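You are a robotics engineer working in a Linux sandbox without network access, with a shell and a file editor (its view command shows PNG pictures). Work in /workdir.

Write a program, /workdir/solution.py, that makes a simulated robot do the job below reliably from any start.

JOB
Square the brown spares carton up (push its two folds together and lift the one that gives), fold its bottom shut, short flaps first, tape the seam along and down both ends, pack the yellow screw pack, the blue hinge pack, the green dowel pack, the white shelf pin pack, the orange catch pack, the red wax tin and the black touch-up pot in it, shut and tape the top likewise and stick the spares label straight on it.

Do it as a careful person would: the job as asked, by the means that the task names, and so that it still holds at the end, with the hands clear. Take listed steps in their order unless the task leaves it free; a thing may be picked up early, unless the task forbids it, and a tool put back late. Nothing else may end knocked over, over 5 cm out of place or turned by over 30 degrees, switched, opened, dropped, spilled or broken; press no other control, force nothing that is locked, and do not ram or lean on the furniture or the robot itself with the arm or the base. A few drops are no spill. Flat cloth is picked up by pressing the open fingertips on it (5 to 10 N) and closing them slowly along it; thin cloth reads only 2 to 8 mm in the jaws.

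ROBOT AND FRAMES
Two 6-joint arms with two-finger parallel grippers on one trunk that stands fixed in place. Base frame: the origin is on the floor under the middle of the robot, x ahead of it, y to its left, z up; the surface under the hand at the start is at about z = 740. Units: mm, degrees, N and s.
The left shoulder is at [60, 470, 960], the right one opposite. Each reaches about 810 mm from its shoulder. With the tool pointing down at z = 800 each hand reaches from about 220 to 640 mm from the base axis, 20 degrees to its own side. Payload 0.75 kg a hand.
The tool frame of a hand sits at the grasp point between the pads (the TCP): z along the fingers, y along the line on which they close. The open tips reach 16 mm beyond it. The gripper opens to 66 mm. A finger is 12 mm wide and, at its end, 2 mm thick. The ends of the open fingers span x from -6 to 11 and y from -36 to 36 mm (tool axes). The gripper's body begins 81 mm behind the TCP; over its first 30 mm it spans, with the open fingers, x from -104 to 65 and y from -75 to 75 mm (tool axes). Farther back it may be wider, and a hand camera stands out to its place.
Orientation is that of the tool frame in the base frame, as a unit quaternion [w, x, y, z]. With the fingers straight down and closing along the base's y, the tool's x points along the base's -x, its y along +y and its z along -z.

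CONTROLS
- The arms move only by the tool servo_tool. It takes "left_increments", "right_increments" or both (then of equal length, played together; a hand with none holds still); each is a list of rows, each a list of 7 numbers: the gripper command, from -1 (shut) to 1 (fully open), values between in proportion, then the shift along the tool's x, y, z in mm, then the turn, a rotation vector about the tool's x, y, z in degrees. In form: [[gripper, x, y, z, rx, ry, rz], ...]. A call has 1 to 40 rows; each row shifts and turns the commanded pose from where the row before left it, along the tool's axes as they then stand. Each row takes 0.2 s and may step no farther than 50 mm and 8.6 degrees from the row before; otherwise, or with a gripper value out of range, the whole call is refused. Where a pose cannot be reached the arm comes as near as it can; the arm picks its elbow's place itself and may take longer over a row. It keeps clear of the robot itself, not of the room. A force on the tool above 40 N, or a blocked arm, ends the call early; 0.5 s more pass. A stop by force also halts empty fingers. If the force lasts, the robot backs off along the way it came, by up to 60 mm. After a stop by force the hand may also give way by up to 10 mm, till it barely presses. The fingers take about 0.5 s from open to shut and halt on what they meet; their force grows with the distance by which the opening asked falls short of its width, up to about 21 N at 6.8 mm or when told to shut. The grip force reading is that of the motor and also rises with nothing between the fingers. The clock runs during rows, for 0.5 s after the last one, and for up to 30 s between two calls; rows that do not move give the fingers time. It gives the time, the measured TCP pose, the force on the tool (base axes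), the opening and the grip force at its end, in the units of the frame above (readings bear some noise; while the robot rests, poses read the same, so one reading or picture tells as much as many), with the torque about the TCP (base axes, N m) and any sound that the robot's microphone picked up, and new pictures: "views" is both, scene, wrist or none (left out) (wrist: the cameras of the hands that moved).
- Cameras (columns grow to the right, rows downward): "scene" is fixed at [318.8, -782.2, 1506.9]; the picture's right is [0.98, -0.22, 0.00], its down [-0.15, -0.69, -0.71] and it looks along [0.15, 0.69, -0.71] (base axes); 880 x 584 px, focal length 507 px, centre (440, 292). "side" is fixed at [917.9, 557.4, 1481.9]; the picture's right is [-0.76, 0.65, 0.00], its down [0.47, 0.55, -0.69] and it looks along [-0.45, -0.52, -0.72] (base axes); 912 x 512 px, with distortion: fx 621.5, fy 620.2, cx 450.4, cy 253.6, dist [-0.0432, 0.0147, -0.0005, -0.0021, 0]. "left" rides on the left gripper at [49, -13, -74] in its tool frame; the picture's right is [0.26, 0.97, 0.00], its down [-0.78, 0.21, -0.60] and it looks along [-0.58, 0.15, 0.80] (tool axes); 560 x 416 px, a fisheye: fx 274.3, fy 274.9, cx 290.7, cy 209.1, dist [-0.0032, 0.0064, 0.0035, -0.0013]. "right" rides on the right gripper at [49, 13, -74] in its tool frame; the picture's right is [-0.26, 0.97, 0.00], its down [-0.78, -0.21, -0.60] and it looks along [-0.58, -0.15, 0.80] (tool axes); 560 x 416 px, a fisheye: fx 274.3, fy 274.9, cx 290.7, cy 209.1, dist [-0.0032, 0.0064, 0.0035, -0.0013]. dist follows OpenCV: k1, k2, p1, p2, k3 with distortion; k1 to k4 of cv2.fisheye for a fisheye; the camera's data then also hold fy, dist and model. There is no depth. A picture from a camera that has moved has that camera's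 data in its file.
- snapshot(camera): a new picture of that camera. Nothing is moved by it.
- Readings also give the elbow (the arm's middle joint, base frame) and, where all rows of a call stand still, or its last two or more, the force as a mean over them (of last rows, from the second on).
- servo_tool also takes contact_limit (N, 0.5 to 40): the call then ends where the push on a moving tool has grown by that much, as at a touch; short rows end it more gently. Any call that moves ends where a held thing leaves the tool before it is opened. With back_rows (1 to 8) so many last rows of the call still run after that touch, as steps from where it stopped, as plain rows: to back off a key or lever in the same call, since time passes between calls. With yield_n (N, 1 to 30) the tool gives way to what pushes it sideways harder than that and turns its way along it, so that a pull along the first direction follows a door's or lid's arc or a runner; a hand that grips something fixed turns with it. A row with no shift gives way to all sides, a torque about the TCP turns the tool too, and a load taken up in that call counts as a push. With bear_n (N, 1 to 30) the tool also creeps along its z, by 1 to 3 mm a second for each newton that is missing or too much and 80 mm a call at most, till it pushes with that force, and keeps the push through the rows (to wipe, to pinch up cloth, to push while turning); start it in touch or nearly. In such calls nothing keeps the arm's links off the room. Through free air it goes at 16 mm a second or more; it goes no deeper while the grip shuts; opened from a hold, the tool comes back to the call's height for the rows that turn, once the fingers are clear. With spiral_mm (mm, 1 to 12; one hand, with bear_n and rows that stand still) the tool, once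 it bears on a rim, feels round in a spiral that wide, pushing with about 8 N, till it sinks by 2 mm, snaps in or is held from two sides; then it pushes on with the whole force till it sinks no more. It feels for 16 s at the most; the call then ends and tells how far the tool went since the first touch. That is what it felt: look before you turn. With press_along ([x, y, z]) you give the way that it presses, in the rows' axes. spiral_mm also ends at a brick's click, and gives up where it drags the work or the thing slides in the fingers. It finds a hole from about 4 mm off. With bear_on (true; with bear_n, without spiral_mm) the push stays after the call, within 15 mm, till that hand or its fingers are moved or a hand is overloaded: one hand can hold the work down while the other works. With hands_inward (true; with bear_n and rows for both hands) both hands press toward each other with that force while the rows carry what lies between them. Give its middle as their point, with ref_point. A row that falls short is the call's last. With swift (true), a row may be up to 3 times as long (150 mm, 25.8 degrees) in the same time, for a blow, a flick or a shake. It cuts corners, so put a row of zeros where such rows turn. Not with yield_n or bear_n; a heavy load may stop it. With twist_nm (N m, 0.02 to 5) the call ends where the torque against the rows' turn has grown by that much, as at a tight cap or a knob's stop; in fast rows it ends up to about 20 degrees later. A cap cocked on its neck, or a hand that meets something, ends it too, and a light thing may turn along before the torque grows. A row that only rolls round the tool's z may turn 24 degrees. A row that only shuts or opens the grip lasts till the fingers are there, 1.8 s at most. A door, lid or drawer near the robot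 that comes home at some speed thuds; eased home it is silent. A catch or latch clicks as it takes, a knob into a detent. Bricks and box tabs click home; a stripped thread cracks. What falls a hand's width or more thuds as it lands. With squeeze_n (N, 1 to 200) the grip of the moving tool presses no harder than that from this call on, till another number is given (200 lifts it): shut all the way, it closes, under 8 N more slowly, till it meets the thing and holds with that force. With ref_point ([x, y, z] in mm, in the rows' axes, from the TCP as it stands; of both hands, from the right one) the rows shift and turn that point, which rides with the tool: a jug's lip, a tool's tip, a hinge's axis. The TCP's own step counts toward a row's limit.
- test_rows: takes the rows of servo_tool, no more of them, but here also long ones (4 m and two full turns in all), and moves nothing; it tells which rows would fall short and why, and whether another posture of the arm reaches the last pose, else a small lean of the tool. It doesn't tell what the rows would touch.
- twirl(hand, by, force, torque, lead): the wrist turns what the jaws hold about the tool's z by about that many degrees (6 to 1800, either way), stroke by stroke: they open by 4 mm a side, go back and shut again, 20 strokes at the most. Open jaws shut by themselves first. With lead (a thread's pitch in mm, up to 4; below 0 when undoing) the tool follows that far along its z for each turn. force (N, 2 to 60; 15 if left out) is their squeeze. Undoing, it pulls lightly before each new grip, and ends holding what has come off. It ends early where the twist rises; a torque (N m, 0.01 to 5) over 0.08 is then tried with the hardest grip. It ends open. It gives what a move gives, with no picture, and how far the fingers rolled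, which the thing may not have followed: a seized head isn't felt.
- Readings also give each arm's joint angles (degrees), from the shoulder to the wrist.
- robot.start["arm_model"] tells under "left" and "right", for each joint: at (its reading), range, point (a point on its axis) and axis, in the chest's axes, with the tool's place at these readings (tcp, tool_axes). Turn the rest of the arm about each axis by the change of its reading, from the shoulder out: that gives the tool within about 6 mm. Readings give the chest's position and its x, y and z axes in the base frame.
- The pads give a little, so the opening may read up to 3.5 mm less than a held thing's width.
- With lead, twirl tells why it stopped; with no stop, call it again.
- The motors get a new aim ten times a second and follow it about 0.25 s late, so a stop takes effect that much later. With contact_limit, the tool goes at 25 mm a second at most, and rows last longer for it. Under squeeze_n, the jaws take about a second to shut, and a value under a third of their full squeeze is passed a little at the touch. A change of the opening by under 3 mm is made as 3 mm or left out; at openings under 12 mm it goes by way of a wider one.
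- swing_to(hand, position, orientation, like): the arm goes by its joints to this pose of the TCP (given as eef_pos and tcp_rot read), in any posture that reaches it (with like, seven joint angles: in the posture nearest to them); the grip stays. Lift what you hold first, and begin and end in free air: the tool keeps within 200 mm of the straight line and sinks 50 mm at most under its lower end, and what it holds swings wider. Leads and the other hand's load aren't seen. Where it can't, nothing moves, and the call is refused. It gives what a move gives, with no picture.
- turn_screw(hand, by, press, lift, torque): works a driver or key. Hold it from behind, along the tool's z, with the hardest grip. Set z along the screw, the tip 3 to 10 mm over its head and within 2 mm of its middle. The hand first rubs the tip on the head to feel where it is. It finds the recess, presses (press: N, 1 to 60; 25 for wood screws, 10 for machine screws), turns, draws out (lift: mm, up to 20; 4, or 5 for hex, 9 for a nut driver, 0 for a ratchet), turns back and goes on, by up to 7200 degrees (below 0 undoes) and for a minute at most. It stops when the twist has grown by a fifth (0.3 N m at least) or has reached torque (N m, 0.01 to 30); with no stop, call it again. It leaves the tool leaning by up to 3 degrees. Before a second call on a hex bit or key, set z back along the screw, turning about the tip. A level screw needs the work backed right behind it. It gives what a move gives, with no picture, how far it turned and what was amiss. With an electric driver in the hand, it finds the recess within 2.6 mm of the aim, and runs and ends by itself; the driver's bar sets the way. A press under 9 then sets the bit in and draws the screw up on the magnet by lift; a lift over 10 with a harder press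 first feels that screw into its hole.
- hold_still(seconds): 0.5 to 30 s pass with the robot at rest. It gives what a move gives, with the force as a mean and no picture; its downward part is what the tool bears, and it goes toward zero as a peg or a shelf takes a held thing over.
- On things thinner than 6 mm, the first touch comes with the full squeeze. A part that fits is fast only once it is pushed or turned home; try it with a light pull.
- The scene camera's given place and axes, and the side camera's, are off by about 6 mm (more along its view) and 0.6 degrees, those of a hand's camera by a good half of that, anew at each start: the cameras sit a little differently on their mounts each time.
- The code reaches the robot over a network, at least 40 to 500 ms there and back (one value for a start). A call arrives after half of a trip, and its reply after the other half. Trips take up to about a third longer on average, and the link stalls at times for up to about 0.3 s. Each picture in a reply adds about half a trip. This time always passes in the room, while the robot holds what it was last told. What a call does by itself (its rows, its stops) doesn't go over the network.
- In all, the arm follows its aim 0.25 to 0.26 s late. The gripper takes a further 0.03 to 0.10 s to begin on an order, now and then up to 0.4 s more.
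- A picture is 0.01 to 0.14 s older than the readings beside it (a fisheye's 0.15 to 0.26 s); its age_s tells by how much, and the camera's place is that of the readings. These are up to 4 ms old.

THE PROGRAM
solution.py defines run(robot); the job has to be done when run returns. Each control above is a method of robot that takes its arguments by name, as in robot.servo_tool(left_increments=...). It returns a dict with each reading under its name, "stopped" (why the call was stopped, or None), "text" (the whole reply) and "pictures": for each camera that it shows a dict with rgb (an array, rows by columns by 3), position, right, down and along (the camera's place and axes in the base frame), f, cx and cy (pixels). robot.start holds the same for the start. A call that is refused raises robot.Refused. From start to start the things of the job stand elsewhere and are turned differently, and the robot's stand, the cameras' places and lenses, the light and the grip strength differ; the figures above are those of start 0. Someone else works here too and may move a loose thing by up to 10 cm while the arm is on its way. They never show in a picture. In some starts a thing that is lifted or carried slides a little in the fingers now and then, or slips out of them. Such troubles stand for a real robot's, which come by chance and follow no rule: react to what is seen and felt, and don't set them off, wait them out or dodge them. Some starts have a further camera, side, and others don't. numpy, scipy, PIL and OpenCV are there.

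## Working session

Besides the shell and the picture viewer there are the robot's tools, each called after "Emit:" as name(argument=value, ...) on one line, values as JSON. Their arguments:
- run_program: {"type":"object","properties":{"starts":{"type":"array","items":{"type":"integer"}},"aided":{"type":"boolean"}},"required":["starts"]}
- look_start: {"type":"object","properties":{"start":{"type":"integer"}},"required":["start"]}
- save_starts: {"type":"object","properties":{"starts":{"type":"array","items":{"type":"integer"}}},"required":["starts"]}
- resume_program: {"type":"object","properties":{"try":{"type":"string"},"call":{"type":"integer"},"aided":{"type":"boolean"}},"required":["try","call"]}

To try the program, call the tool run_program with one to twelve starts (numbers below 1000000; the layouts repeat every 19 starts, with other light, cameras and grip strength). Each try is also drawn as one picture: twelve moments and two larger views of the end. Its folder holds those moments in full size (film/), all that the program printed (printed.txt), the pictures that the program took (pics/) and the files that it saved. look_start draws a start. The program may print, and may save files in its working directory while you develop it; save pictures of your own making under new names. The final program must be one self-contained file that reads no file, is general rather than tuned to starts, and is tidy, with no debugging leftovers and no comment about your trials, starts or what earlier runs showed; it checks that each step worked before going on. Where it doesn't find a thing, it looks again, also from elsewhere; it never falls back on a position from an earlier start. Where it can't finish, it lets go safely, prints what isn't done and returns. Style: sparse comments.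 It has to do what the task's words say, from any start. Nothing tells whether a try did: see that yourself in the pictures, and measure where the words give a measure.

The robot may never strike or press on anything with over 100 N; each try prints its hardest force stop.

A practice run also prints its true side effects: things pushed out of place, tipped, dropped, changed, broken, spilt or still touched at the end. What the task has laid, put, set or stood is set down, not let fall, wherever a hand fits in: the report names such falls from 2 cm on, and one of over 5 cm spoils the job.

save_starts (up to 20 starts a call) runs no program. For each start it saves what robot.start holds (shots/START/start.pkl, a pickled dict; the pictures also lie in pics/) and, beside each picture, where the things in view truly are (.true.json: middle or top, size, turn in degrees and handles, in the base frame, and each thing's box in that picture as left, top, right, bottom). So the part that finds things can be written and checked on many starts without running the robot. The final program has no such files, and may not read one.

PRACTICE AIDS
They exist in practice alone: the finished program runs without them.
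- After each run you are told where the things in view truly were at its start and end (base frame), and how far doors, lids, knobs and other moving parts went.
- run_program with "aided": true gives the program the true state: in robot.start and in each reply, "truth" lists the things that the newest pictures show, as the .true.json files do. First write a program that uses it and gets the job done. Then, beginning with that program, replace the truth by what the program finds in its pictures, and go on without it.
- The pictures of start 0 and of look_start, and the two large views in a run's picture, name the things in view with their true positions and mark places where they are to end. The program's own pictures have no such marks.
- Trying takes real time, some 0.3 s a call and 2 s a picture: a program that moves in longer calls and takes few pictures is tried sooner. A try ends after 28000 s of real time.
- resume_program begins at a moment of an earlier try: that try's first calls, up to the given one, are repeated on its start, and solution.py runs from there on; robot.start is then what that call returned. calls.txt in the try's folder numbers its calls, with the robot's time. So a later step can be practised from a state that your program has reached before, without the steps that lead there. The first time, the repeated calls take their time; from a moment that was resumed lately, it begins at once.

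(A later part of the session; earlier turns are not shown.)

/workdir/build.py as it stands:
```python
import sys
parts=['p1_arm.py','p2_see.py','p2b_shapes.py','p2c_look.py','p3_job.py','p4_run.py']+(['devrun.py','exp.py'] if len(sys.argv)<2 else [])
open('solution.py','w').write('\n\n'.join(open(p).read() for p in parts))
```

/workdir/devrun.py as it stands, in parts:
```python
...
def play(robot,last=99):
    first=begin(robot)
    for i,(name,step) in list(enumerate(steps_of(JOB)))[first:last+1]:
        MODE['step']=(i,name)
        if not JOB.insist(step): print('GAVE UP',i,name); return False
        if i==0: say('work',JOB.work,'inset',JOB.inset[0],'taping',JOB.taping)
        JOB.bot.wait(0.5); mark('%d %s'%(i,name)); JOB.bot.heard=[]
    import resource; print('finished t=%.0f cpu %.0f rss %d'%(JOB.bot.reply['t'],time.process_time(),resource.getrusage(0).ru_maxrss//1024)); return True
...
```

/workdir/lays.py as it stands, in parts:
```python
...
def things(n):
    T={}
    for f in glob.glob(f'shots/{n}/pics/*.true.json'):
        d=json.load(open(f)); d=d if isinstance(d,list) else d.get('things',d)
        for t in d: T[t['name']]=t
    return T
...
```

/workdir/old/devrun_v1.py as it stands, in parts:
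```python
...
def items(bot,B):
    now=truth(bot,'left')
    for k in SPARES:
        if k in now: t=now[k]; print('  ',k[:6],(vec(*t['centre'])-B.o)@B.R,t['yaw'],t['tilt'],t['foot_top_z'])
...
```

```bash
cd /workdir && export OMP_NUM_THREADS=1 && cat t42.py; python t42.py '070*'; cat lays.py
```

```text
"finishing wall: pry, miss along a / b / z and rips"
import sys,glob,re,numpy as np,pickle
tails=dict(t.split(':') for t in sys.argv[2].split()) if len(sys.argv)>2 else {}
for d in sorted(glob.glob('runs/'+sys.argv[1])):
    s=d.split('start')[1]; L=[l for l in open(d+'/trace.txt') if ' tape ' in l]; i=[k for k,l in enumerate(L) if '(-152, 0, 46)' in l]
    G=[l for l in open(d+'/notes.txt') if ' grip ' in l]
    for k in (i[-1:] if len(sys.argv)==2 else i[:1]):
        w0=float(re.search(r'w (\S+)',L[k]).group(1)); out=[]
        for l in L[k+1:]:
            m=np.array(re.search(r'miss \[(.*?)\]',l).group(1).split(),float); out.append('%.1f(%.0f,%.0f,%.0f)%s'%(float(re.search(r' w (\S+)',l).group(1))-w0,m[0]*.87-m[1]*.5,m[0]*.5+m[1]*.87,m[2],'r'*('rip' in l)+'S'*('snap' in l)))
            if 'low, 35' in l: break
        print(s,tails.get(s,''),*out,'|',' '.join(G[2].split()[2:-2]))
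114  1.0(-4,-1,-6)r 1.0(-2,-2,-0) 1.2(-1,-2,0)r 1.2(-6,-2,-3) 1.2(-8,-1,-0)S | [-10.8 -8.2] 34.1 [-12.5 -7.8 34.4 -1.8]
116  1.6(-4,-1,-4)r 1.8(-1,-1,3) 1.8(-0,-1,2) 1.8(-5,-1,-1) 1.8(-6,-2,1)rS | [-14.9 -6.9] 34.1 [-14. -10.6 33.2 -1.8]
117  1.2(-4,-2,-4)r 1.2(-3,-2,1) 1.2(-2,-2,2)r 1.2(-7,-2,-2) 1.2(-8,-2,1)S | [-14.2 -8. ] 35.1 [-13.8 -12. 35.5 -1.4]
119  1.5(-6,-1,-4)r 1.5(-4,-2,1) 1.5(-4,-1,1) 1.5(-8,-1,-3)rS 1.5(-9,0,-1)S | [-10. -8.] 35.7 [-12. -7.5 34.3 -0.9]
120  2.0(-6,-2,-8)r 2.0(-5,-1,-1) 2.0(-5,-1,0)rS 2.0(-8,-2,-4) 2.0(-9,-2,-2)S | [ -9.9 -11.8] 32.4 [-12. -6.8 33.8 -1.6]
121  1.5(-7,-1,-6)r 1.8(-5,-2,2) 1.8(-4,-3,4)r 1.8(-8,-1,-1) 1.8(-10,-1,2)S | [-3.9 -0.6] 29.7 [-12.8 -10.1 30.6 -1.5]
123  1.6(-3,-1,-4)r 1.7(-1,-2,2) 1.7(-1,-2,2) 1.7(-5,-2,-1)r 1.7(-6,-1,1)S | [-15.5 -5.8] 30.9 [-13.1 -9. 30.7 -1.1]
125  1.4(-5,-3,-4)r 1.4(-3,-4,2)r 1.4(-2,-2,2)r 1.4(-6,-3,-1) 1.4(-7,-2,2)S | [-12.5 -6. ] 35.1 [-10.1 -7.2 34.8 -2. ]
127  1.5(-3,2,-4)r 1.5(-2,1,0) 1.5(-2,1,0)r 1.5(-5,1,-2) 1.5(-7,2,-0)S | [-17.1 -5.9] 30.5 [-16. -9.9 29.2 -1.3]
128  1.1(-7,-1,-5)r 1.2(-4,0,2) 1.2(-4,0,2) 1.2(-9,-0,-2)r 1.2(-9,1,1)S | [-11.3 -10.3] 34.4 [-14.2 -8.2 35. -0.8]
130  1.9(-4,1,-4)r 1.9(-2,0,2) 1.9(-2,1,2) 2.2(-4,1,-1)rS 2.5(-6,2,2)S | [-11. -3.1] 39.7 [-12.8 -7.2 38.3 -1.4]
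131  1.4(-7,-2,-6)r 1.4(-4,-3,2) 1.4(-4,-2,2)r 1.4(-8,-3,-2) 1.4(-8,-1,1)S | [ -9. -11.] 32.8 [ -9.1 -11.8 34. -1. ]
import json,glob,numpy as np
def things(n):
    T={}
    for f in glob.glob(f'shots/{n}/pics/*.true.json'):
        d=json.load(open(f)); d=d if isinstance(d,list) else d.get('things',d)
        for t in d: T[t['name']]=t
    return T
if __name__=='__main__':
  for n in range(6,19):
    T=things(n)
    g=lambda k:next((t for nm,t in T.items() if k in nm),None)
    s=f'{n:2d} '
    c=T.get('brown spares carton'); s+='C(%d,%d,%d) '%(*c['centre'][:2],c['yaw']) if c else 'C? '
    for k in ('yellow','green','orange','black','blue','white','wax'):
        t=g(k); s+=k[:2]+('(%d,%d,%d) '%(*t['centre'][:2],t['yaw']) if t else '? ')
    t=g('spares label'); s+='L(%d,%d,%d)'%(*t['centre'][:2],t['yaw']) if t else ''
    print(s)
```

```bash
cd /workdir && export OMP_NUM_THREADS=1 && sed 's/for k in (i\[-1:\] if len(sys.argv)==2 else i\[:1\]):/for n,k in enumerate(i):/; s/G\[2\]/G[min(len(G)-1,3*n+2)]/' t42.py > t46.py && python t46.py '070*' | cut -c1-200; grep -v confirm runs/070_start117/notes.txt | sed -n '/MARK 18/,$p' | cut -c1-200
```

```text
114  1.3(-5,1,-5)r 1.3(-3,1,-3) 1.3(-2,-1,3)r 1.3(-7,-1,-3) 1.3(-10,0,3)S | [-10.8 -8.2] 34.1 [-12.5 -7.8 34.4 -1.8]
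114  1.0(-4,-1,-6)r 1.0(-2,-2,-0) 1.2(-1,-2,0)r 1.2(-6,-2,-3) 1.2(-8,-1,-0)S | [-10.3 -8.1] 33.0 [-11.9 -6.2 34.2 -1.8]
116  1.8(-3,-1,-6)r 1.8(-1,-1,0) 1.8(-1,-0,2)r 1.8(-6,-1,-3) 2.0(-9,-2,2)S | [-14.9 -6.9] 34.1 [-14. -10.6 33.2 -1.8]
116  1.6(-4,-1,-4)r 1.8(-1,-1,3) 1.8(-0,-1,2) 1.8(-5,-1,-1) 1.8(-6,-2,1)rS | [-13.5 -7.4] 34.7 [-12.7 -10.3 34.3 -2.2]
117  0.9(-5,-0,-6)r 1.2(-3,-1,-0) 1.2(-3,-1,1) 1.2(-7,-2,-4) 1.2(-9,-1,1)S | [-14.2 -8. ] 35.1 [-13.8 -12. 35.5 -1.4]
117  0.0(4,2,-3)r 0.0(3,0,1) 0.0(0,-0,2) 0.0(0,-0,4)r 0.0(-3,-1,6) 0.0(-5,-2,14) 0.0(-11,-3,20) 0.0(-18,-4,21) 0.0(-18,-2,30) | [-14.1 -7.2] 30.5 [-12.4 -11.9 31. -0.7]
117  1.2(-4,-2,-4)r 1.2(-3,-2,1) 1.2(-2,-2,2)r 1.2(-7,-2,-2) 1.2(-8,-2,1)S | [-13.7 -7.3] 32.9 [-11.9 -12.5 33.4 -1.2]
119  1.5(-6,-1,-4)r 1.5(-4,-1,0) 1.5(-3,-1,2)r 1.5(-7,-0,-2) 1.5(-10,-1,3)S | [-10. -8.] 35.7 [-12. -7.5 34.3 -0.9]
119  1.5(-6,-1,-4)r 1.5(-4,-2,1) 1.5(-4,-1,1) 1.5(-8,-1,-3)rS 1.5(-9,0,-1)S | [-10.4 -8.8] 37.1 [-13.7 -9.1 36. -1.7]
120  1.7(-4,2,-6)r 1.7(-2,1,-3) 1.7(-2,0,1)r 1.7(-7,-0,-3) 1.7(-10,-0,2)S | [ -9.9 -11.8] 32.4 [-12. -6.8 33.8 -1.6]
120  2.0(-6,-2,-8)r 2.0(-5,-1,-1) 2.0(-5,-1,0)rS 2.0(-8,-2,-4) 2.0(-9,-2,-2)S | [-13.1 -13.8] 29.7 [-15. -9.2 30.7 -0.9]
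121  2.0(-8,-1,4)r 2.0(-7,-2,4) 2.0(-8,-1,1)r 2.0(-12,-1,-2) 1.7(-17,-1,6)S | [-3.9 -0.6] 29.7 [-12.8 -10.1 30.6 -1.5]
121  1.5(-7,-1,-6)r 1.8(-5,-2,2) 1.8(-4,-3,4)r 1.8(-8,-1,-1) 1.8(-10,-1,2)S | [-7. -3.5] 34.6 [-11. -9.7 32.9 -2.1]
123  1.5(-4,3,-5)r 1.6(-3,2,2) 1.6(-2,2,2)r 1.9(-5,2,-2) 2.0(-8,1,2)S | [-15.5 -5.8] 30.9 [-13.1 -9. 30.7 -1.1]
123  1.6(-3,-1,-4)r 1.7(-1,-2,2) 1.7(-1,-2,2) 1.7(-5,-2,-1)r 1.7(-6,-1,1)S | [-11.7 -5.7] 31.6 [-9.9 -8. 32. -1.5]
125  0.9(-6,2,-5)r 0.9(-3,2,2) 0.9(-2,2,2) 0.9(-6,1,-2) 0.9(-9,1,1)S | [-12.5 -6. ] 35.1 [-10.1 -7.2 34.8 -2. ]
125  1.2(-4,-1,-2)r 1.2(-2,-1,1)r 1.2(-2,-1,4) 1.2(-5,-1,-1) 1.2(-8,-1,2)S | [-13.3 -5.3] 36.1 [-10.7 -7.3 35.2 -1.9]
125  1.4(-5,-3,-4)r 1.4(-3,-4,2)r 1.4(-2,-2,2)r 1.4(-6,-3,-1) 1.4(-7,-2,2)S | [-14.3 -5.4] 36.9 [-12.8 -7.3 36.5 -2.1]
127  1.1(-4,-0,-5)r 1.1(-2,-0,-1) 1.1(-1,-1,2)r 1.1(-6,-2,-3) 1.1(-9,-1,2)S | [-17.1 -5.9] 30.5 [-16. -9.9 29.2 -1.3]
127  1.5(-3,2,-4)r 1.5(-2,1,0) 1.5(-2,1,0)r 1.5(-5,1,-2) 1.5(-7,2,-0)S | [-10.5 -7.9] 38.0 [-11.9 -8.9 36.3 -0.9]
128  1.3(-7,-0,-3)r 1.3(-5,-1,0) 1.3(-4,-1,4)r 1.3(-9,-0,-0) 1.3(-12,-2,3)S | [-11.3 -10.3] 34.4 [-14.2 -8.2 35. -0.8]
128  1.1(-7,-1,-5)r 1.2(-4,0,2) 1.2(-4,0,2) 1.2(-9,-0,-2)r 1.2(-9,1,1)S | [-8.5 -7. ] 34.2 [-11. -6.8 33.6 -1.9]
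130  1.9(-4,-1,-5)r 1.9(-1,-0,-0) 1.9(-1,0,0) 1.9(-5,0,-4) 1.9(-10,-1,2)S | [-11. -3.1] 39.7 [-12.8 -7.2 38.3 -1.4]
130  1.9(-4,1,-4)r 1.9(-2,0,2) 1.9(-2,1,2) 2.2(-4,1,-1)rS 2.5(-6,2,2)S | [-9.1 -3.8] 38.8 [-13.1 -7.1 37.4 -2.1]
131  1.1(-4,-1,-4)r 1.4(-1,-2,1) 1.4(-1,-2,3)r 1.4(-6,-1,-1) 1.4(-7,-2,4)S | [ -9. -11.] 32.8 [ -9.1 -11.8 34. -1. ]
131  1.4(-7,-2,-6)r 1.4(-4,-3,2) 1.4(-4,-2,2)r 1.4(-8,-3,-2) 1.4(-8,-1,1)S | [-6.6 -7.9] 36.5 [ -8. -10.3 36.6
1043 MARK 18 to_taping
1092 carton 342 -116 -30 90 90 90 89 88 | e -14 11 0 0 0 7 -2 -2 | 0.90 0.48
1099 tape gun 377 -386 7 | e 25 2 0 | 0.61 0.54
1139 carton 358 -126 -30 91 90 90 68 54 | e 3 1 0 1 0 2 17 1 | 0.74 0.67
1182 carton 340 -115 -30 92 90 90 89 89 | e -16 12 0 1 0 2 -2 -1 | 0.88 0.50
1189 tape gun 353 -389 6 | e 1 -1 -1 | 0.57 0.90
1223 grip [-10.9  -6.3] 35.8 [-9.5 -9.7 36.2 -0.5] 21.8
1236 grip [-13.7  -6.9] 30.7 [-12.3 -11.4  31.1   0.7] 21.8 rrr
1265 grip [-14.1  -7.2] 30.5 [-12.4 -11.9  31.   -0.7] 21.8 rrrrrrrrr
1344 carton 359 -126 -30 91 90 90 88 89 | e 4 0 0 1 0 0 -2 -2 | 0.82 0.61 rrrrrrrrrrrs
1347 taped False n6:2 3
1347 TROUBLE (19, 'seal') Stuck('the tape is not all there') [('seal', "check(taped(bot, self.see(C.but(short=90, long=90))), 'the t")] miss [ 0.5 -1.4  1.5] [ 1.5 -2.2  0.9]
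1358 carton 358 -126 -30 91 90 90 76 74 | e 3 0 0 2 0 0 -14 -16 | 0.81 0.68
1362 carton 358 -126 -30 91 90 90 89 89 | e 3 0 0 1 0 0 -1 -1 | 0.81 0.62
1366 taped False n6:1 1
1408 carton 359 -126 -30 92 90 90 90 87 | e 4 1 0 2 0 0 -1 -3 | 0.87 0.53
1414 tape gun 351 -389 6 | e 1 0 -1 | 0.63 0.81
1448 grip [-11.3  -6.9] 35.4 [ -8.7 -11.4  35.5  -0.8] 21.8
1461 grip [-13.3  -7.6] 32.4 [-11.5 -11.6  32.7   0.3] 21.8 rrr
1490 grip [-13.7  -7.3] 32.9 [-11.9 -12.5  33.4  -1.2] 21.8 rrrrrrrrrr
1563 carton 359 -126 -30 91 90 90 90 89 | e 3 0 0 1 0 0 -1 -1 | 0.81 0.64 rrrrrrrrrrrrs
1566 taped True n6:49 49 n24:31 39 n6:39 41
1568 MARK 19 seal
1572 label 449 -499 5 824 | e 2 -1 0 0 | 0.98 0.63
1640 MARK 20 fetch_label
1687 carton 358 -126 -30 91 90 90 86 86 | e 3 0 0 1 0 0 -4 -4 | 0.76 0.60
1693 label 381 -89 -30 845 | e 3 0 0 0 | 0.89 0.86
1698 MARK 21 press_label
```

```bash
cd /workdir && export OMP_NUM_THREADS=1 && python - <<'E'
import lays
T={**lays.things(0),**lays.things(18)}
for k,t in T.items():
    if 'flap' not in k and 'wall' not in k: print(k,t.get('centre'),t.get('size'),t.get('yaw'))
E
cat > exp.py <<'E'
def run(robot):
    if int(os.getcwd().split('start')[-1])%2: robot.start['pictures'].pop('side',0)
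    play(robot)
E
python build.py; df -h /workdir | tail -1; du -sh runs
```

```text
brown spares carton [451.0, 16.0, 742.0] [240.0, 101.0, 4.0] -85.0
yellow screw pack [390.0, 250.0, 766.0] [72.0, 48.0, 35.0] -86.0
brown spares carton inside None [228.0, 158.0] -85.0
blue hinge pack [390.0, 350.0, 762.0] [76.0, 44.0, 26.0] -93.0
green dowel pack [470.0, 250.0, 769.0] [68.0, 45.0, 40.0] -95.0
white shelf pin pack [470.0, 350.0, 764.0] [56.0, 40.0, 30.0] -84.0
orange catch pack [550.0, 250.0, 763.0] [64.0, 40.0, 28.0] -88.0
red wax tin [555.0, 350.0, 761.0] [52.0, 52.0, 24.0] -90.0
black touch-up pot [630.0, 255.0, 769.0] [42.0, 42.0, 40.0] -90.0
spares label [496.0, -496.0, 824.0] [76.0, 114.0, 0.0] -86.0
/dev/vda        252G   12G   71G  14% /
8.7G	runs
```

Emit:
run_program(starts=[134,137,141,143,145,148,151,136,142,144,149,150], aided=true)

```text
start 134: the program ran to its end; ended at 1704 s after 678 calls; force stops 0; side effects: none; picture: runs/072_start134/film.png
truly, at the start (base frame, mm): brown spares carton middle [420.0, 28.0, 742.0], turned -91.0 degrees; yellow screw pack middle [328.0, 248.0, 766.0], turned -92.0 degrees; brown spares carton inside top [375.0, 29.0, 828.0], turned -91.0 degrees; blue hinge pack middle [338.0, 348.0, 762.0], turned -99.0 degrees; green dowel pack middle [407.0, 240.0, 769.0], turned -101.0 degrees; white shelf pin pack middle [417.0, 340.0, 764.0], turned -90.0 degrees; orange catch pack middle [487.0, 232.0, 763.0], turned -94.0 degrees; red wax tin middle [502.0, 331.0, 761.0], turned -96.0 degrees; black touch-up pot middle [567.0, 229.0, 769.0], turned -96.0 degrees; spares label middle [488.0, -485.0, 824.0], turned -97.0 degrees; brown spares carton back bottom flap middle [322.0, -140.0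, 752.0], turned to 0.0 degrees (shut 90.0, open 0.0); spares board middle [452.0, 286.0, 744.0], turned -96.0 degrees; brown spares carton back wall middle [416.0, -142.0, 752.0], turned to 178.0 degrees (shut 90.0, open 0.0); brown spares carton front bottom flap middle [326.0, 30.0, 742.0], turned to 0.0 degrees (shut 90.0, open 0.0); brown spares carton left bottom flap middle [331.0, 65.0, 749.0], turned to 0.0 degrees (shut 90.0, open 0.0); brown spares carton left wall middle [421.0, 63.0, 749.0], turned to 2.0 degrees (shut 90.0, open 0.0)
truly, at the end (base frame, mm): brown spares carton middle [399.0, -34.0, 792.0], turned -28.0 degrees; spares label middle [378.0, -73.0, 845.0], turned -118.0 degrees; label feeder middle [514.0, -488.0, 786.0], turned -97.0 degrees; spares board middle [452.0, 287.0, 744.0], turned -96.0 degrees; brown spares carton back top flap middle [337.0, -148.0, 843.0], turned to 90.1 degrees (shut 90.0, open 0.0); brown spares carton back wall middle [317.0, -186.0, 792.0], turned to 90.1 degrees (shut 90.0, open 0.0); tape gun board middle [502.0, -416.0, 744.0], turned -97.0 degrees; red carton tape gun middle [516.0, -349.0, 778.0], turned -6.0 degrees; brown spares carton right top flap middle [427.0, -147.0, 839.0], turned to 90.0 degrees (shut 90.0, open 0.0); orange work shirt middle [423.0, 630.0, 751.0], its own corners (two of the hem, then the upper outer ends) [[580.0, 676.0, 748.0], [580.0, 584.0, 750.0], [478.0, 530.0, 750.0], [478.0, 731.0, 750.0]], the middle of its top edge [606.0, 630.0, 742.0], 29% lying open; brown spares carton right wall middle [465.0, -168.0, 792.0], turned to 89.9 degrees (shut 90.0, open 0.0); brown spares carton left top flap middle [289.0, -73.0, 839.0], turned to 90.0 degrees (shut 90.0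, open 0.0); brown spares carton front top flap middle [379.0, -72.0, 843.0], turned to 90.2 degrees (shut 90.0, open 0.0)
truly, parts that move: brown spares carton back bottom flap turns from 90 (shut) to 0 (open) degrees: 0 at the start, -2.3 to 90.3 on the way, 90 at the end; brown spares carton back wall turns from 90 (shut) to 0 (open) degrees: 178 at the start, 45 to 178 on the way, 90.1 at the end; brown spares carton front bottom flap turns from 90 (shut) to 0 (open) degrees: 0 at the start, -3.5 to 90.3 on the way, 90 at the end; brown spares carton left bottom flap turns from 90 (shut) to 0 (open) degrees: 0 at the start, -0.1 to 140.3 on the way, 89.7 at the end; brown spares carton left wall turns from 90 (shut) to 0 (open) degrees: 2 at the start, 2 to 93.3 on the way, 89.9 at the end; brown spares carton left top flap turns from 90 (shut) to 0 (open) degrees: 0 at the start, -87 to 135.2 on the way, 90 at the end; brown spares carton front top flap turns from 90 (shut) to 0 (open) degrees: 0 at the start, -87.4 to 90.3 on the way, 90.2 at the end; brown spares carton back top flap turns from 90 (shut) to 0 (open) degrees: 0 at the start, -90.7 to 90.3 on the way, 90.1 at the end
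Trouble: stopped in row 6 (left hand): the held thing left the tool; the commanded pose is now the measured one.
  at (12, 'white ') t=1010
finished t=1704 cpu 122 rss 255

start 137: the program ran to its end; ended at 1507 s after 640 calls; force stops 0; side effects: none; picture: runs/072_start137/film.png
truly, at the start (base frame, mm): brown spares carton middle [391.0, 29.0, 742.0], turned -86.0 degrees; yellow screw pack middle [266.0, 234.0, 766.0], turned -78.0 degrees; brown spares carton inside top [346.0, 26.0, 828.0], turned -86.0 degrees; blue hinge pack middle [253.0, 333.0, 762.0], turned -85.0 degrees; green dowel pack middle [346.0, 245.0, 769.0], turned -87.0 degrees; white shelf pin pack middle [333.0, 344.0, 764.0], turned -76.0 degrees; orange catch pack middle [425.0, 255.0, 763.0], turned -80.0 degrees; red wax tin middle [417.0, 355.0, 761.0], turned -82.0 degrees; black touch-up pot middle [504.0, 271.0, 769.0], turned -82.0 degrees; spares label middle [448.0, -476.0, 824.0], turned -82.0 degrees; brown spares carton front bottom flap middle [297.0, 23.0, 742.0], turned to 0.0 degrees (shut 90.0, open 0.0); brown spares carton left bottom flap middle [299.0, 58.0, 749.0], turned to 0.0 degrees (shut 90.0, open 0.0); brown spares carton back bottom flap middle [309.0, -147.0, 752.0], turned to 0.0 degrees (shut 90.0, open 0.0); brown spares carton left wall middle [389.0, 64.0, 749.0], turned to 2.0 degrees (shut 90.0, open 0.0); brown spares carton back wall middle [402.0, -140.0, 752.0], turned to 178.0 degrees (shut 90.0, open 0.0); brown spares carton right bottom flap middle [315.0, -181.0, 745.0], turned to -0.0 degrees (shut 90.0, open 0.0)
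truly, at the end (base frame, mm): brown spares carton middle [399.0, -29.0, 792.0], turned -29.0 degrees; yellow screw pack middle [338.0, -138.0, 763.0], turned -28.0 degrees; brown spares carton inside top [358.0, -105.0, 748.0], turned -29.0 degrees; blue hinge pack middle [310.0, -43.0, 760.0], turned 152.0 degrees; green dowel pack middle [383.0, -74.0, 765.0], turned -19.0 degrees; white shelf pin pack middle [274.0, -95.0, 762.0], turned 153.0 degrees; orange catch pack middle [412.0, -183.0, 761.0], turned -28.0 degrees; red wax tin middle [444.0, -117.0, 759.0], turned -22.0 degrees; black touch-up pot middle [340.0, -130.0, 800.0], turned -21.0 degrees; spares label middle [378.0, -69.0, 845.0], turned -119.0 degrees; label feeder middle [474.0, -472.0, 786.0], turned -82.0 degrees; spares board middle [379.0, 300.0, 744.0], turned -82.0 degrees; red carton tape gun middle [434.0, -337.0, 778.0], turned 9.0 degrees; tape gun board middle [443.0, -406.0, 744.0], turned -82.0 degrees; brown spares carton back top flap middle [337.0, -144.0, 843.0], turned to 90.1 degrees (shut 90.0, open 0.0); brown spares carton back wall middle [317.0, -182.0, 792.0], turned to 90.2 degrees (shut 90.0, open 0.0)
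truly, parts that move: brown spares carton front bottom flap turns from 90 (shut) to 0 (open) degrees: 0 at the start, -4.2 to 90.3 on the way, 90 at the end; brown spares carton left bottom flap turns from 90 (shut) to 0 (open) degrees: 0 at the start, 0 to 140.5 on the way, 89.7 at the end; brown spares carton back bottom flap turns from 90 (shut) to 0 (open) degrees: 0 at the start, -1.7 to 90.3 on the way, 90 at the end; brown spares carton left wall turns from 90 (shut) to 0 (open) degrees: 2 at the start, 2 to 91.8 on the way, 89.8 at the end; brown spares carton back wall turns from 90 (shut) to 0 (open) degrees: 178 at the start, 45 to 178 on the way, 90.2 at the end; brown spares carton right bottom flap turns from 90 (shut) to 0 (open) degrees: -0 at the start, -1.1 to 140.8 on the way, 89.7 at the end; brown spares carton left top flap turns from 90 (shut) to 0 (open) degrees: 0 at the start, -87.8 to 135.2 on the way, 90 at the end; brown spares carton front top flap turns from 90 (shut) to 0 (open) degrees: 0 at the start, -91.6 to 90.3 on the way, 90.2 at the end
Trouble: the tape gun seems to have moved.
  at (5, 'seal') t=408
finished t=1507 cpu 96 rss 243

start 141: the program ran to its end; ended at 1167 s after 526 calls; force stops 0; side effects: none; picture: runs/072_start141/film.png
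truly, at the start (base frame, mm): brown spares carton middle [423.0, 41.0, 742.0], turned -80.0 degrees; yellow screw pack middle [340.0, 250.0, 766.0], turned -86.0 degrees; brown spares carton inside top [379.0, 33.0, 828.0], turned -80.0 degrees; blue hinge pack middle [340.0, 350.0, 762.0], turned -93.0 degrees; green dowel pack middle [420.0, 250.0, 769.0], turned -95.0 degrees; white shelf pin pack middle [420.0, 350.0, 764.0], turned -84.0 degrees; orange catch pack middle [500.0, 250.0, 763.0], turned -88.0 degrees; red wax tin middle [505.0, 350.0, 761.0], turned -90.0 degrees; black touch-up pot middle [580.0, 255.0, 769.0], turned -90.0 degrees; spares label middle [470.0, -481.0, 824.0], turned -81.0 degrees; spares board middle [460.0, 300.0, 744.0], turned -90.0 degrees; brown spares carton front bottom flap middle [330.0, 24.0, 742.0], turned to 0.0 degrees (shut 90.0, open 0.0); brown spares carton left bottom flap middle [328.0, 59.0, 749.0], turned to 0.0 degrees (shut 90.0, open 0.0); brown spares carton left wall middle [416.0, 75.0, 749.0], turned to 2.0 degrees (shut 90.0, open 0.0); brown spares carton back bottom flap middle [360.0, -143.0, 752.0], turned to 0.0 degrees (shut 90.0, open 0.0); brown spares carton back wall middle [452.0, -127.0, 752.0], turned to 178.0 degrees (shut 90.0, open 0.0)
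truly, at the end (base frame, mm): brown spares carton middle [441.0, -31.0, 792.0], turned -93.0 degrees; yellow screw pack middle [317.0, -24.0, 763.0], turned -94.0 degrees; brown spares carton inside top [354.0, -27.0, 748.0], turned -93.0 degrees; blue hinge pack middle [392.0, 42.0, 760.0], turned 86.0 degrees; green dowel pack middle [387.0, -31.0, 765.0], turned -95.0 degrees; white shelf pin pack middle [325.0, 52.0, 762.0], turned 87.0 degrees; orange catch pack middle [309.0, -110.0, 761.0], turned -82.0 degrees; red wax tin middle [385.0, -109.0, 759.0], turned -93.0 degrees; black touch-up pot middle [580.0, 255.0, 769.0], turned -90.0 degrees; spares label middle [470.0, -481.0, 824.0], turned -81.0 degrees; brown spares carton right top flap middle [347.0, -181.0, 868.0], turned to -48.3 degrees (shut 90.0, open 0.0); brown spares carton left top flap middle [361.0, 127.0, 868.0], turned to -48.2 degrees (shut 90.0, open 0.0); label feeder middle [496.0, -477.0, 786.0], turned -81.0 degrees; red carton tape gun middle [459.0, -346.0, 778.0], turned 9.0 degrees; spares board middle [460.0, 300.0, 744.0], turned -90.0 degrees; tape gun board middle [465.0, -411.0, 744.0], turned -81.0 degrees
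truly, parts that move: brown spares carton front bottom flap turns from 90 (shut) to 0 (open) degrees: 0 at the start, -2.7 to 90.3 on the way, 90 at the end; brown spares carton left bottom flap turns from 90 (shut) to 0 (open) degrees: 0 at the start, 0 to 140.7 on the way, 89.8 at the end; brown spares carton left wall turns from 90 (shut) to 0 (open) degrees: 2 at the start, 2 to 93.3 on the way, 89.7 at the end; brown spares carton back bottom flap turns from 90 (shut) to 0 (open) degrees: 0 at the start, -1.8 to 90.3 on the way, 90 at the end; brown spares carton back wall turns from 90 (shut) to 0 (open) degrees: 178 at the start, 45 to 178 on the way, 90.3 at the end; brown spares carton right bottom flap turns from 90 (shut) to 0 (open) degrees: -0 at the start, -0 to 140.6 on the way, 89.8 at the end; brown spares carton left top flap turns from 90 (shut) to 0 (open) degrees: 0 at the start, -87.4 to 0.9 on the way, -48.2 at the end; brown spares carton front top flap turns from 90 (shut) to 0 (open) degrees: 0 at the start, -90 to 1 on the way, -50 at the end
Trouble: the tape gun seems to have moved.
  at (5, 'seal') t=403
Trouble: the black touch-up pot was not found.
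  at (15, 'black ') t=1063
Trouble: the black touch-up pot was not found.
  at (15, 'black ') t=1096
Trouble: the black touch-up pot was not found.
  at (15, 'black ') t=1129
Trouble: the black touch-up pot was not found.
  at (15, 'black ') t=1161
GAVE UP 15 black

start 143: the program ran to its end; ended at 1084 s after 487 calls; force stops 0; side effects: none; picture: runs/072_start143/film.png
truly, at the start (base frame, mm): brown spares carton middle [442.0, 68.0, 742.0], turned -91.0 degrees; yellow screw pack middle [336.0, 259.0, 766.0], turned -87.0 degrees; brown spares carton inside top [398.0, 69.0, 828.0], turned -91.0 degrees; blue hinge pack middle [337.0, 359.0, 762.0], turned -94.0 degrees; green dowel pack middle [416.0, 258.0, 769.0], turned -96.0 degrees; white shelf pin pack middle [417.0, 358.0, 764.0], turned -85.0 degrees; orange catch pack middle [496.0, 257.0, 763.0], turned -89.0 degrees; red wax tin middle [502.0, 357.0, 761.0], turned -91.0 degrees; black touch-up pot middle [576.0, 261.0, 769.0], turned -91.0 degrees; spares label middle [510.0, -480.0, 824.0], turned -90.0 degrees; brown spares carton back bottom flap middle [346.0, -100.0, 752.0], turned to 0.0 degrees (shut 90.0, open 0.0); brown spares carton back wall middle [440.0, -102.0, 752.0], turned to 178.0 degrees (shut 90.0, open 0.0); spares board middle [456.0, 307.0, 744.0], turned -91.0 degrees; brown spares carton right bottom flap middle [349.0, -135.0, 745.0], turned to -0.0 degrees (shut 90.0, open 0.0); brown spares carton front bottom flap middle [348.0, 70.0, 742.0], turned to 0.0 degrees (shut 90.0, open 0.0); brown spares carton right wall middle [439.0, -137.0, 745.0], turned to 2.0 degrees (shut 90.0, open 0.0)
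truly, at the end (base frame, mm): brown spares carton middle [450.0, -31.0, 792.0], turned -92.0 degrees; yellow screw pack middle [329.0, -27.0, 761.0], turned -92.0 degrees; brown spares carton inside top [363.0, -28.0, 748.0], turned -92.0 degrees; blue hinge pack middle [398.0, 42.0, 760.0], turned 87.0 degrees; green dowel pack middle [408.0, -35.0, 765.0], turned -82.0 degrees; white shelf pin pack middle [334.0, 49.0, 762.0], turned 90.0 degrees; orange catch pack middle [321.0, -113.0, 761.0], turned -87.0 degrees; red wax tin middle [398.0, -111.0, 759.0], turned -92.0 degrees; black touch-up pot middle [550.0, 331.0, 769.0], turned -93.0 degrees; spares label middle [510.0, -480.0, 824.0], turned -90.0 degrees; brown spares carton right top flap middle [357.0, -182.0, 868.0], turned to -48.8 degrees (shut 90.0, open 0.0); brown spares carton left top flap middle [369.0, 126.0, 868.0], turned to -48.3 degrees (shut 90.0, open 0.0); spares board middle [456.0, 307.0, 744.0], turned -91.0 degrees; label feeder middle [536.0, -480.0, 786.0], turned -90.0 degrees; tape gun board middle [515.0, -410.0, 744.0], turned -90.0 degrees; red carton tape gun middle [521.0, -343.0, 778.0], turned 1.0 degrees
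truly, parts that move: brown spares carton back bottom flap turns from 90 (shut) to 0 (open) degrees: 0 at the start, -0.2 to 90.3 on the way, 90.1 at the end; brown spares carton back wall turns from 90 (shut) to 0 (open) degrees: 178 at the start, 45 to 178 on the way, 90.3 at the end; brown spares carton right bottom flap turns from 90 (shut) to 0 (open) degrees: -0 at the start, -0 to 140.6 on the way, 89.8 at the end; brown spares carton front bottom flap turns from 90 (shut) to 0 (open) degrees: 0 at the start, -1 to 90.3 on the way, 90.1 at the end; brown spares carton right wall turns from 90 (shut) to 0 (open) degrees: 2 at the start, 2 to 135 on the way, 89.7 at the end; brown spares carton left bottom flap turns from 90 (shut) to 0 (open) degrees: 0 at the start, -0.4 to 140.9 on the way, 89.8 at the end; brown spares carton left wall turns from 90 (shut) to 0 (open) degrees: 2 at the start, 2 to 93.4 on the way, 89.7 at the end; brown spares carton left top flap turns from 90 (shut) to 0 (open) degrees: 0 at the start, -87.6 to 1.3 on the way, -48.3 at the end
Trouble: the black touch-up pot was not found.
  at (15, 'black ') t=973
Trouble: the black touch-up pot was not found.
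  at (15, 'black ') t=1006
Trouble: the black touch-up pot seems to have moved.
  at (15, 'black ') t=1035
Trouble: the black touch-up pot was not found.
  at (15, 'black ') t=1078
GAVE UP 15 black

start 145: the program ran to its end; ended at 1425 s after 603 calls; force stops 0; side effects: none; picture: runs/072_start145/film.png
truly, at the start (base frame, mm): brown spares carton middle [458.0, 63.0, 742.0], turned -92.0 degrees; yellow screw pack middle [340.0, 250.0, 766.0], turned -86.0 degrees; brown spares carton inside top [414.0, 64.0, 828.0], turned -92.0 degrees; blue hinge pack middle [340.0, 350.0, 762.0], turned -93.0 degrees; green dowel pack middle [420.0, 250.0, 769.0], turned -95.0 degrees; white shelf pin pack middle [420.0, 350.0, 764.0], turned -84.0 degrees; orange catch pack middle [500.0, 250.0, 763.0], turned -88.0 degrees; red wax tin middle [505.0, 350.0, 761.0], turned -90.0 degrees; black touch-up pot middle [580.0, 255.0, 769.0], turned -90.0 degrees; spares label middle [530.0, -507.0, 824.0], turned -81.0 degrees; spares board middle [460.0, 300.0, 744.0], turned -90.0 degrees; brown spares carton left bottom flap middle [370.0, 101.0, 749.0], turned to 0.0 degrees (shut 90.0, open 0.0); brown spares carton back bottom flap middle [358.0, -104.0, 752.0], turned to 0.0 degrees (shut 90.0, open 0.0); brown spares carton left wall middle [459.0, 98.0, 749.0], turned to 2.0 degrees (shut 90.0, open 0.0); brown spares carton right bottom flap middle [361.0, -139.0, 745.0], turned to -0.0 degrees (shut 90.0, open 0.0); brown spares carton front bottom flap middle [364.0, 66.0, 742.0], turned to 0.0 degrees (shut 90.0, open 0.0)
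truly, at the end (base frame, mm): brown spares carton middle [392.0, -45.0, 792.0], turned -26.0 degrees; yellow screw pack middle [336.0, -155.0, 763.0], turned -26.0 degrees; brown spares carton inside top [354.0, -123.0, 748.0], turned -26.0 degrees; blue hinge pack middle [303.0, -62.0, 760.0], turned 153.0 degrees; green dowel pack middle [370.0, -92.0, 763.0], turned -27.0 degrees; white shelf pin pack middle [269.0, -115.0, 762.0], turned 155.0 degrees; orange catch pack middle [408.0, -196.0, 761.0], turned -16.0 degrees; red wax tin middle [440.0, -128.0, 759.0], turned -25.0 degrees; black touch-up pot middle [339.0, -149.0, 800.0], turned -28.0 degrees; spares label middle [374.0, -86.0, 845.0], turned -116.0 degrees; brown spares carton back top flap middle [334.0, -162.0, 843.0], turned to 90.1 degrees (shut 90.0, open 0.0); brown spares carton back wall middle [315.0, -201.0, 792.0], turned to 90.1 degrees (shut 90.0, open 0.0); spares board middle [460.0, 300.0, 744.0], turned -90.0 degrees; brown spares carton right top flap middle [424.0, -158.0, 839.0], turned to 90.0 degrees (shut 90.0, open 0.0); red carton tape gun middle [521.0, -370.0, 778.0], turned 10.0 degrees; label feeder middle [556.0, -503.0, 786.0], turned -81.0 degrees
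truly, parts that move: brown spares carton left bottom flap turns from 90 (shut) to 0 (open) degrees: 0 at the start, 0 to 140.6 on the way, 89.7 at the end; brown spares carton back bottom flap turns from 90 (shut) to 0 (open) degrees: 0 at the start, -0.7 to 90.3 on the way, 90 at the end; brown spares carton left wall turns from 90 (shut) to 0 (open) degrees: 2 at the start, 2 to 93.3 on the way, 89.9 at the end; brown spares carton right bottom flap turns from 90 (shut) to 0 (open) degrees: -0 at the start, -0.1 to 140.4 on the way, 89.7 at the end; brown spares carton front bottom flap turns from 90 (shut) to 0 (open) degrees: 0 at the start, -1 to 90.3 on the way, 90 at the end; brown spares carton left top flap turns from 90 (shut) to 0 (open) degrees: 0 at the start, -87.9 to 135.2 on the way, 90 at the end; brown spares carton front top flap turns from 90 (shut) to 0 (open) degrees: 0 at the start, -93 to 90.3 on the way, 90.2 at the end; brown spares carton back wall turns from 90 (shut) to 0 (open) degrees: 178 at the start, 45 to 178 on the way, 90.1 at the end
finished t=1425 cpu 90 rss 243

start 148: the program ran to its end; ended at 1525 s after 641 calls; force stops 0; side effects: none; picture: runs/072_start148/film.png
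truly, at the start (base frame, mm): brown spares carton middle [419.0, 47.0, 742.0], turned -92.0 degrees; yellow screw pack middle [340.0, 250.0, 766.0], turned -86.0 degrees; brown spares carton inside top [374.0, 48.0, 828.0], turned -92.0 degrees; blue hinge pack middle [340.0, 350.0, 762.0], turned -93.0 degrees; green dowel pack middle [420.0, 250.0, 769.0], turned -95.0 degrees; white shelf pin pack middle [420.0, 350.0, 764.0], turned -84.0 degrees; orange catch pack middle [500.0, 250.0, 763.0], turned -88.0 degrees; red wax tin middle [505.0, 350.0, 761.0], turned -90.0 degrees; black touch-up pot middle [580.0, 255.0, 769.0], turned -90.0 degrees; spares label middle [506.0, -473.0, 824.0], turned -81.0 degrees; spares board middle [460.0, 300.0, 744.0], turned -90.0 degrees; brown spares carton back bottom flap middle [319.0, -119.0, 752.0], turned to 0.0 degrees (shut 90.0, open 0.0); brown spares carton front bottom flap middle [325.0, 50.0, 742.0], turned to 0.0 degrees (shut 90.0, open 0.0); brown spares carton right bottom flap middle [321.0, -155.0, 745.0], turned to -0.0 degrees (shut 90.0, open 0.0); brown spares carton left bottom flap middle [331.0, 85.0, 749.0], turned to 0.0 degrees (shut 90.0, open 0.0); brown spares carton back wall middle [413.0, -123.0, 752.0], turned to 178.0 degrees (shut 90.0, open 0.0)
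truly, at the end (base frame, mm): brown spares carton middle [392.0, -46.0, 792.0], turned -28.0 degrees; spares label middle [371.0, -89.0, 845.0], turned -119.0 degrees; brown spares carton back top flap middle [331.0, -161.0, 843.0], turned to 90.1 degrees (shut 90.0, open 0.0); spares board middle [460.0, 301.0, 744.0], turned -90.0 degrees; brown spares carton back wall middle [311.0, -199.0, 792.0], turned to 90.1 degrees (shut 90.0, open 0.0); label feeder middle [531.0, -469.0, 786.0], turned -81.0 degrees; red carton tape gun middle [493.0, -335.0, 778.0], turned 10.0 degrees; tape gun board middle [499.0, -403.0, 744.0], turned -81.0 degrees; brown spares carton right top flap middle [421.0, -160.0, 839.0], turned to 90.0 degrees (shut 90.0, open 0.0); orange work shirt middle [423.0, 630.0, 751.0], its own corners (two of the hem, then the upper outer ends) [[580.0, 676.0, 748.0], [580.0, 584.0, 750.0], [478.0, 530.0, 750.0], [478.0, 731.0, 750.0]], the middle of its top edge [606.0, 630.0, 742.0], 29% lying open; brown spares carton right wall middle [459.0, -180.0, 792.0], turned to 89.9 degrees (shut 90.0, open 0.0); brown spares carton left top flap middle [282.0, -86.0, 839.0], turned to 90.0 degrees (shut 90.0, open 0.0); brown spares carton front top flap middle [372.0, -84.0, 843.0], turned to 90.2 degrees (shut 90.0, open 0.0)
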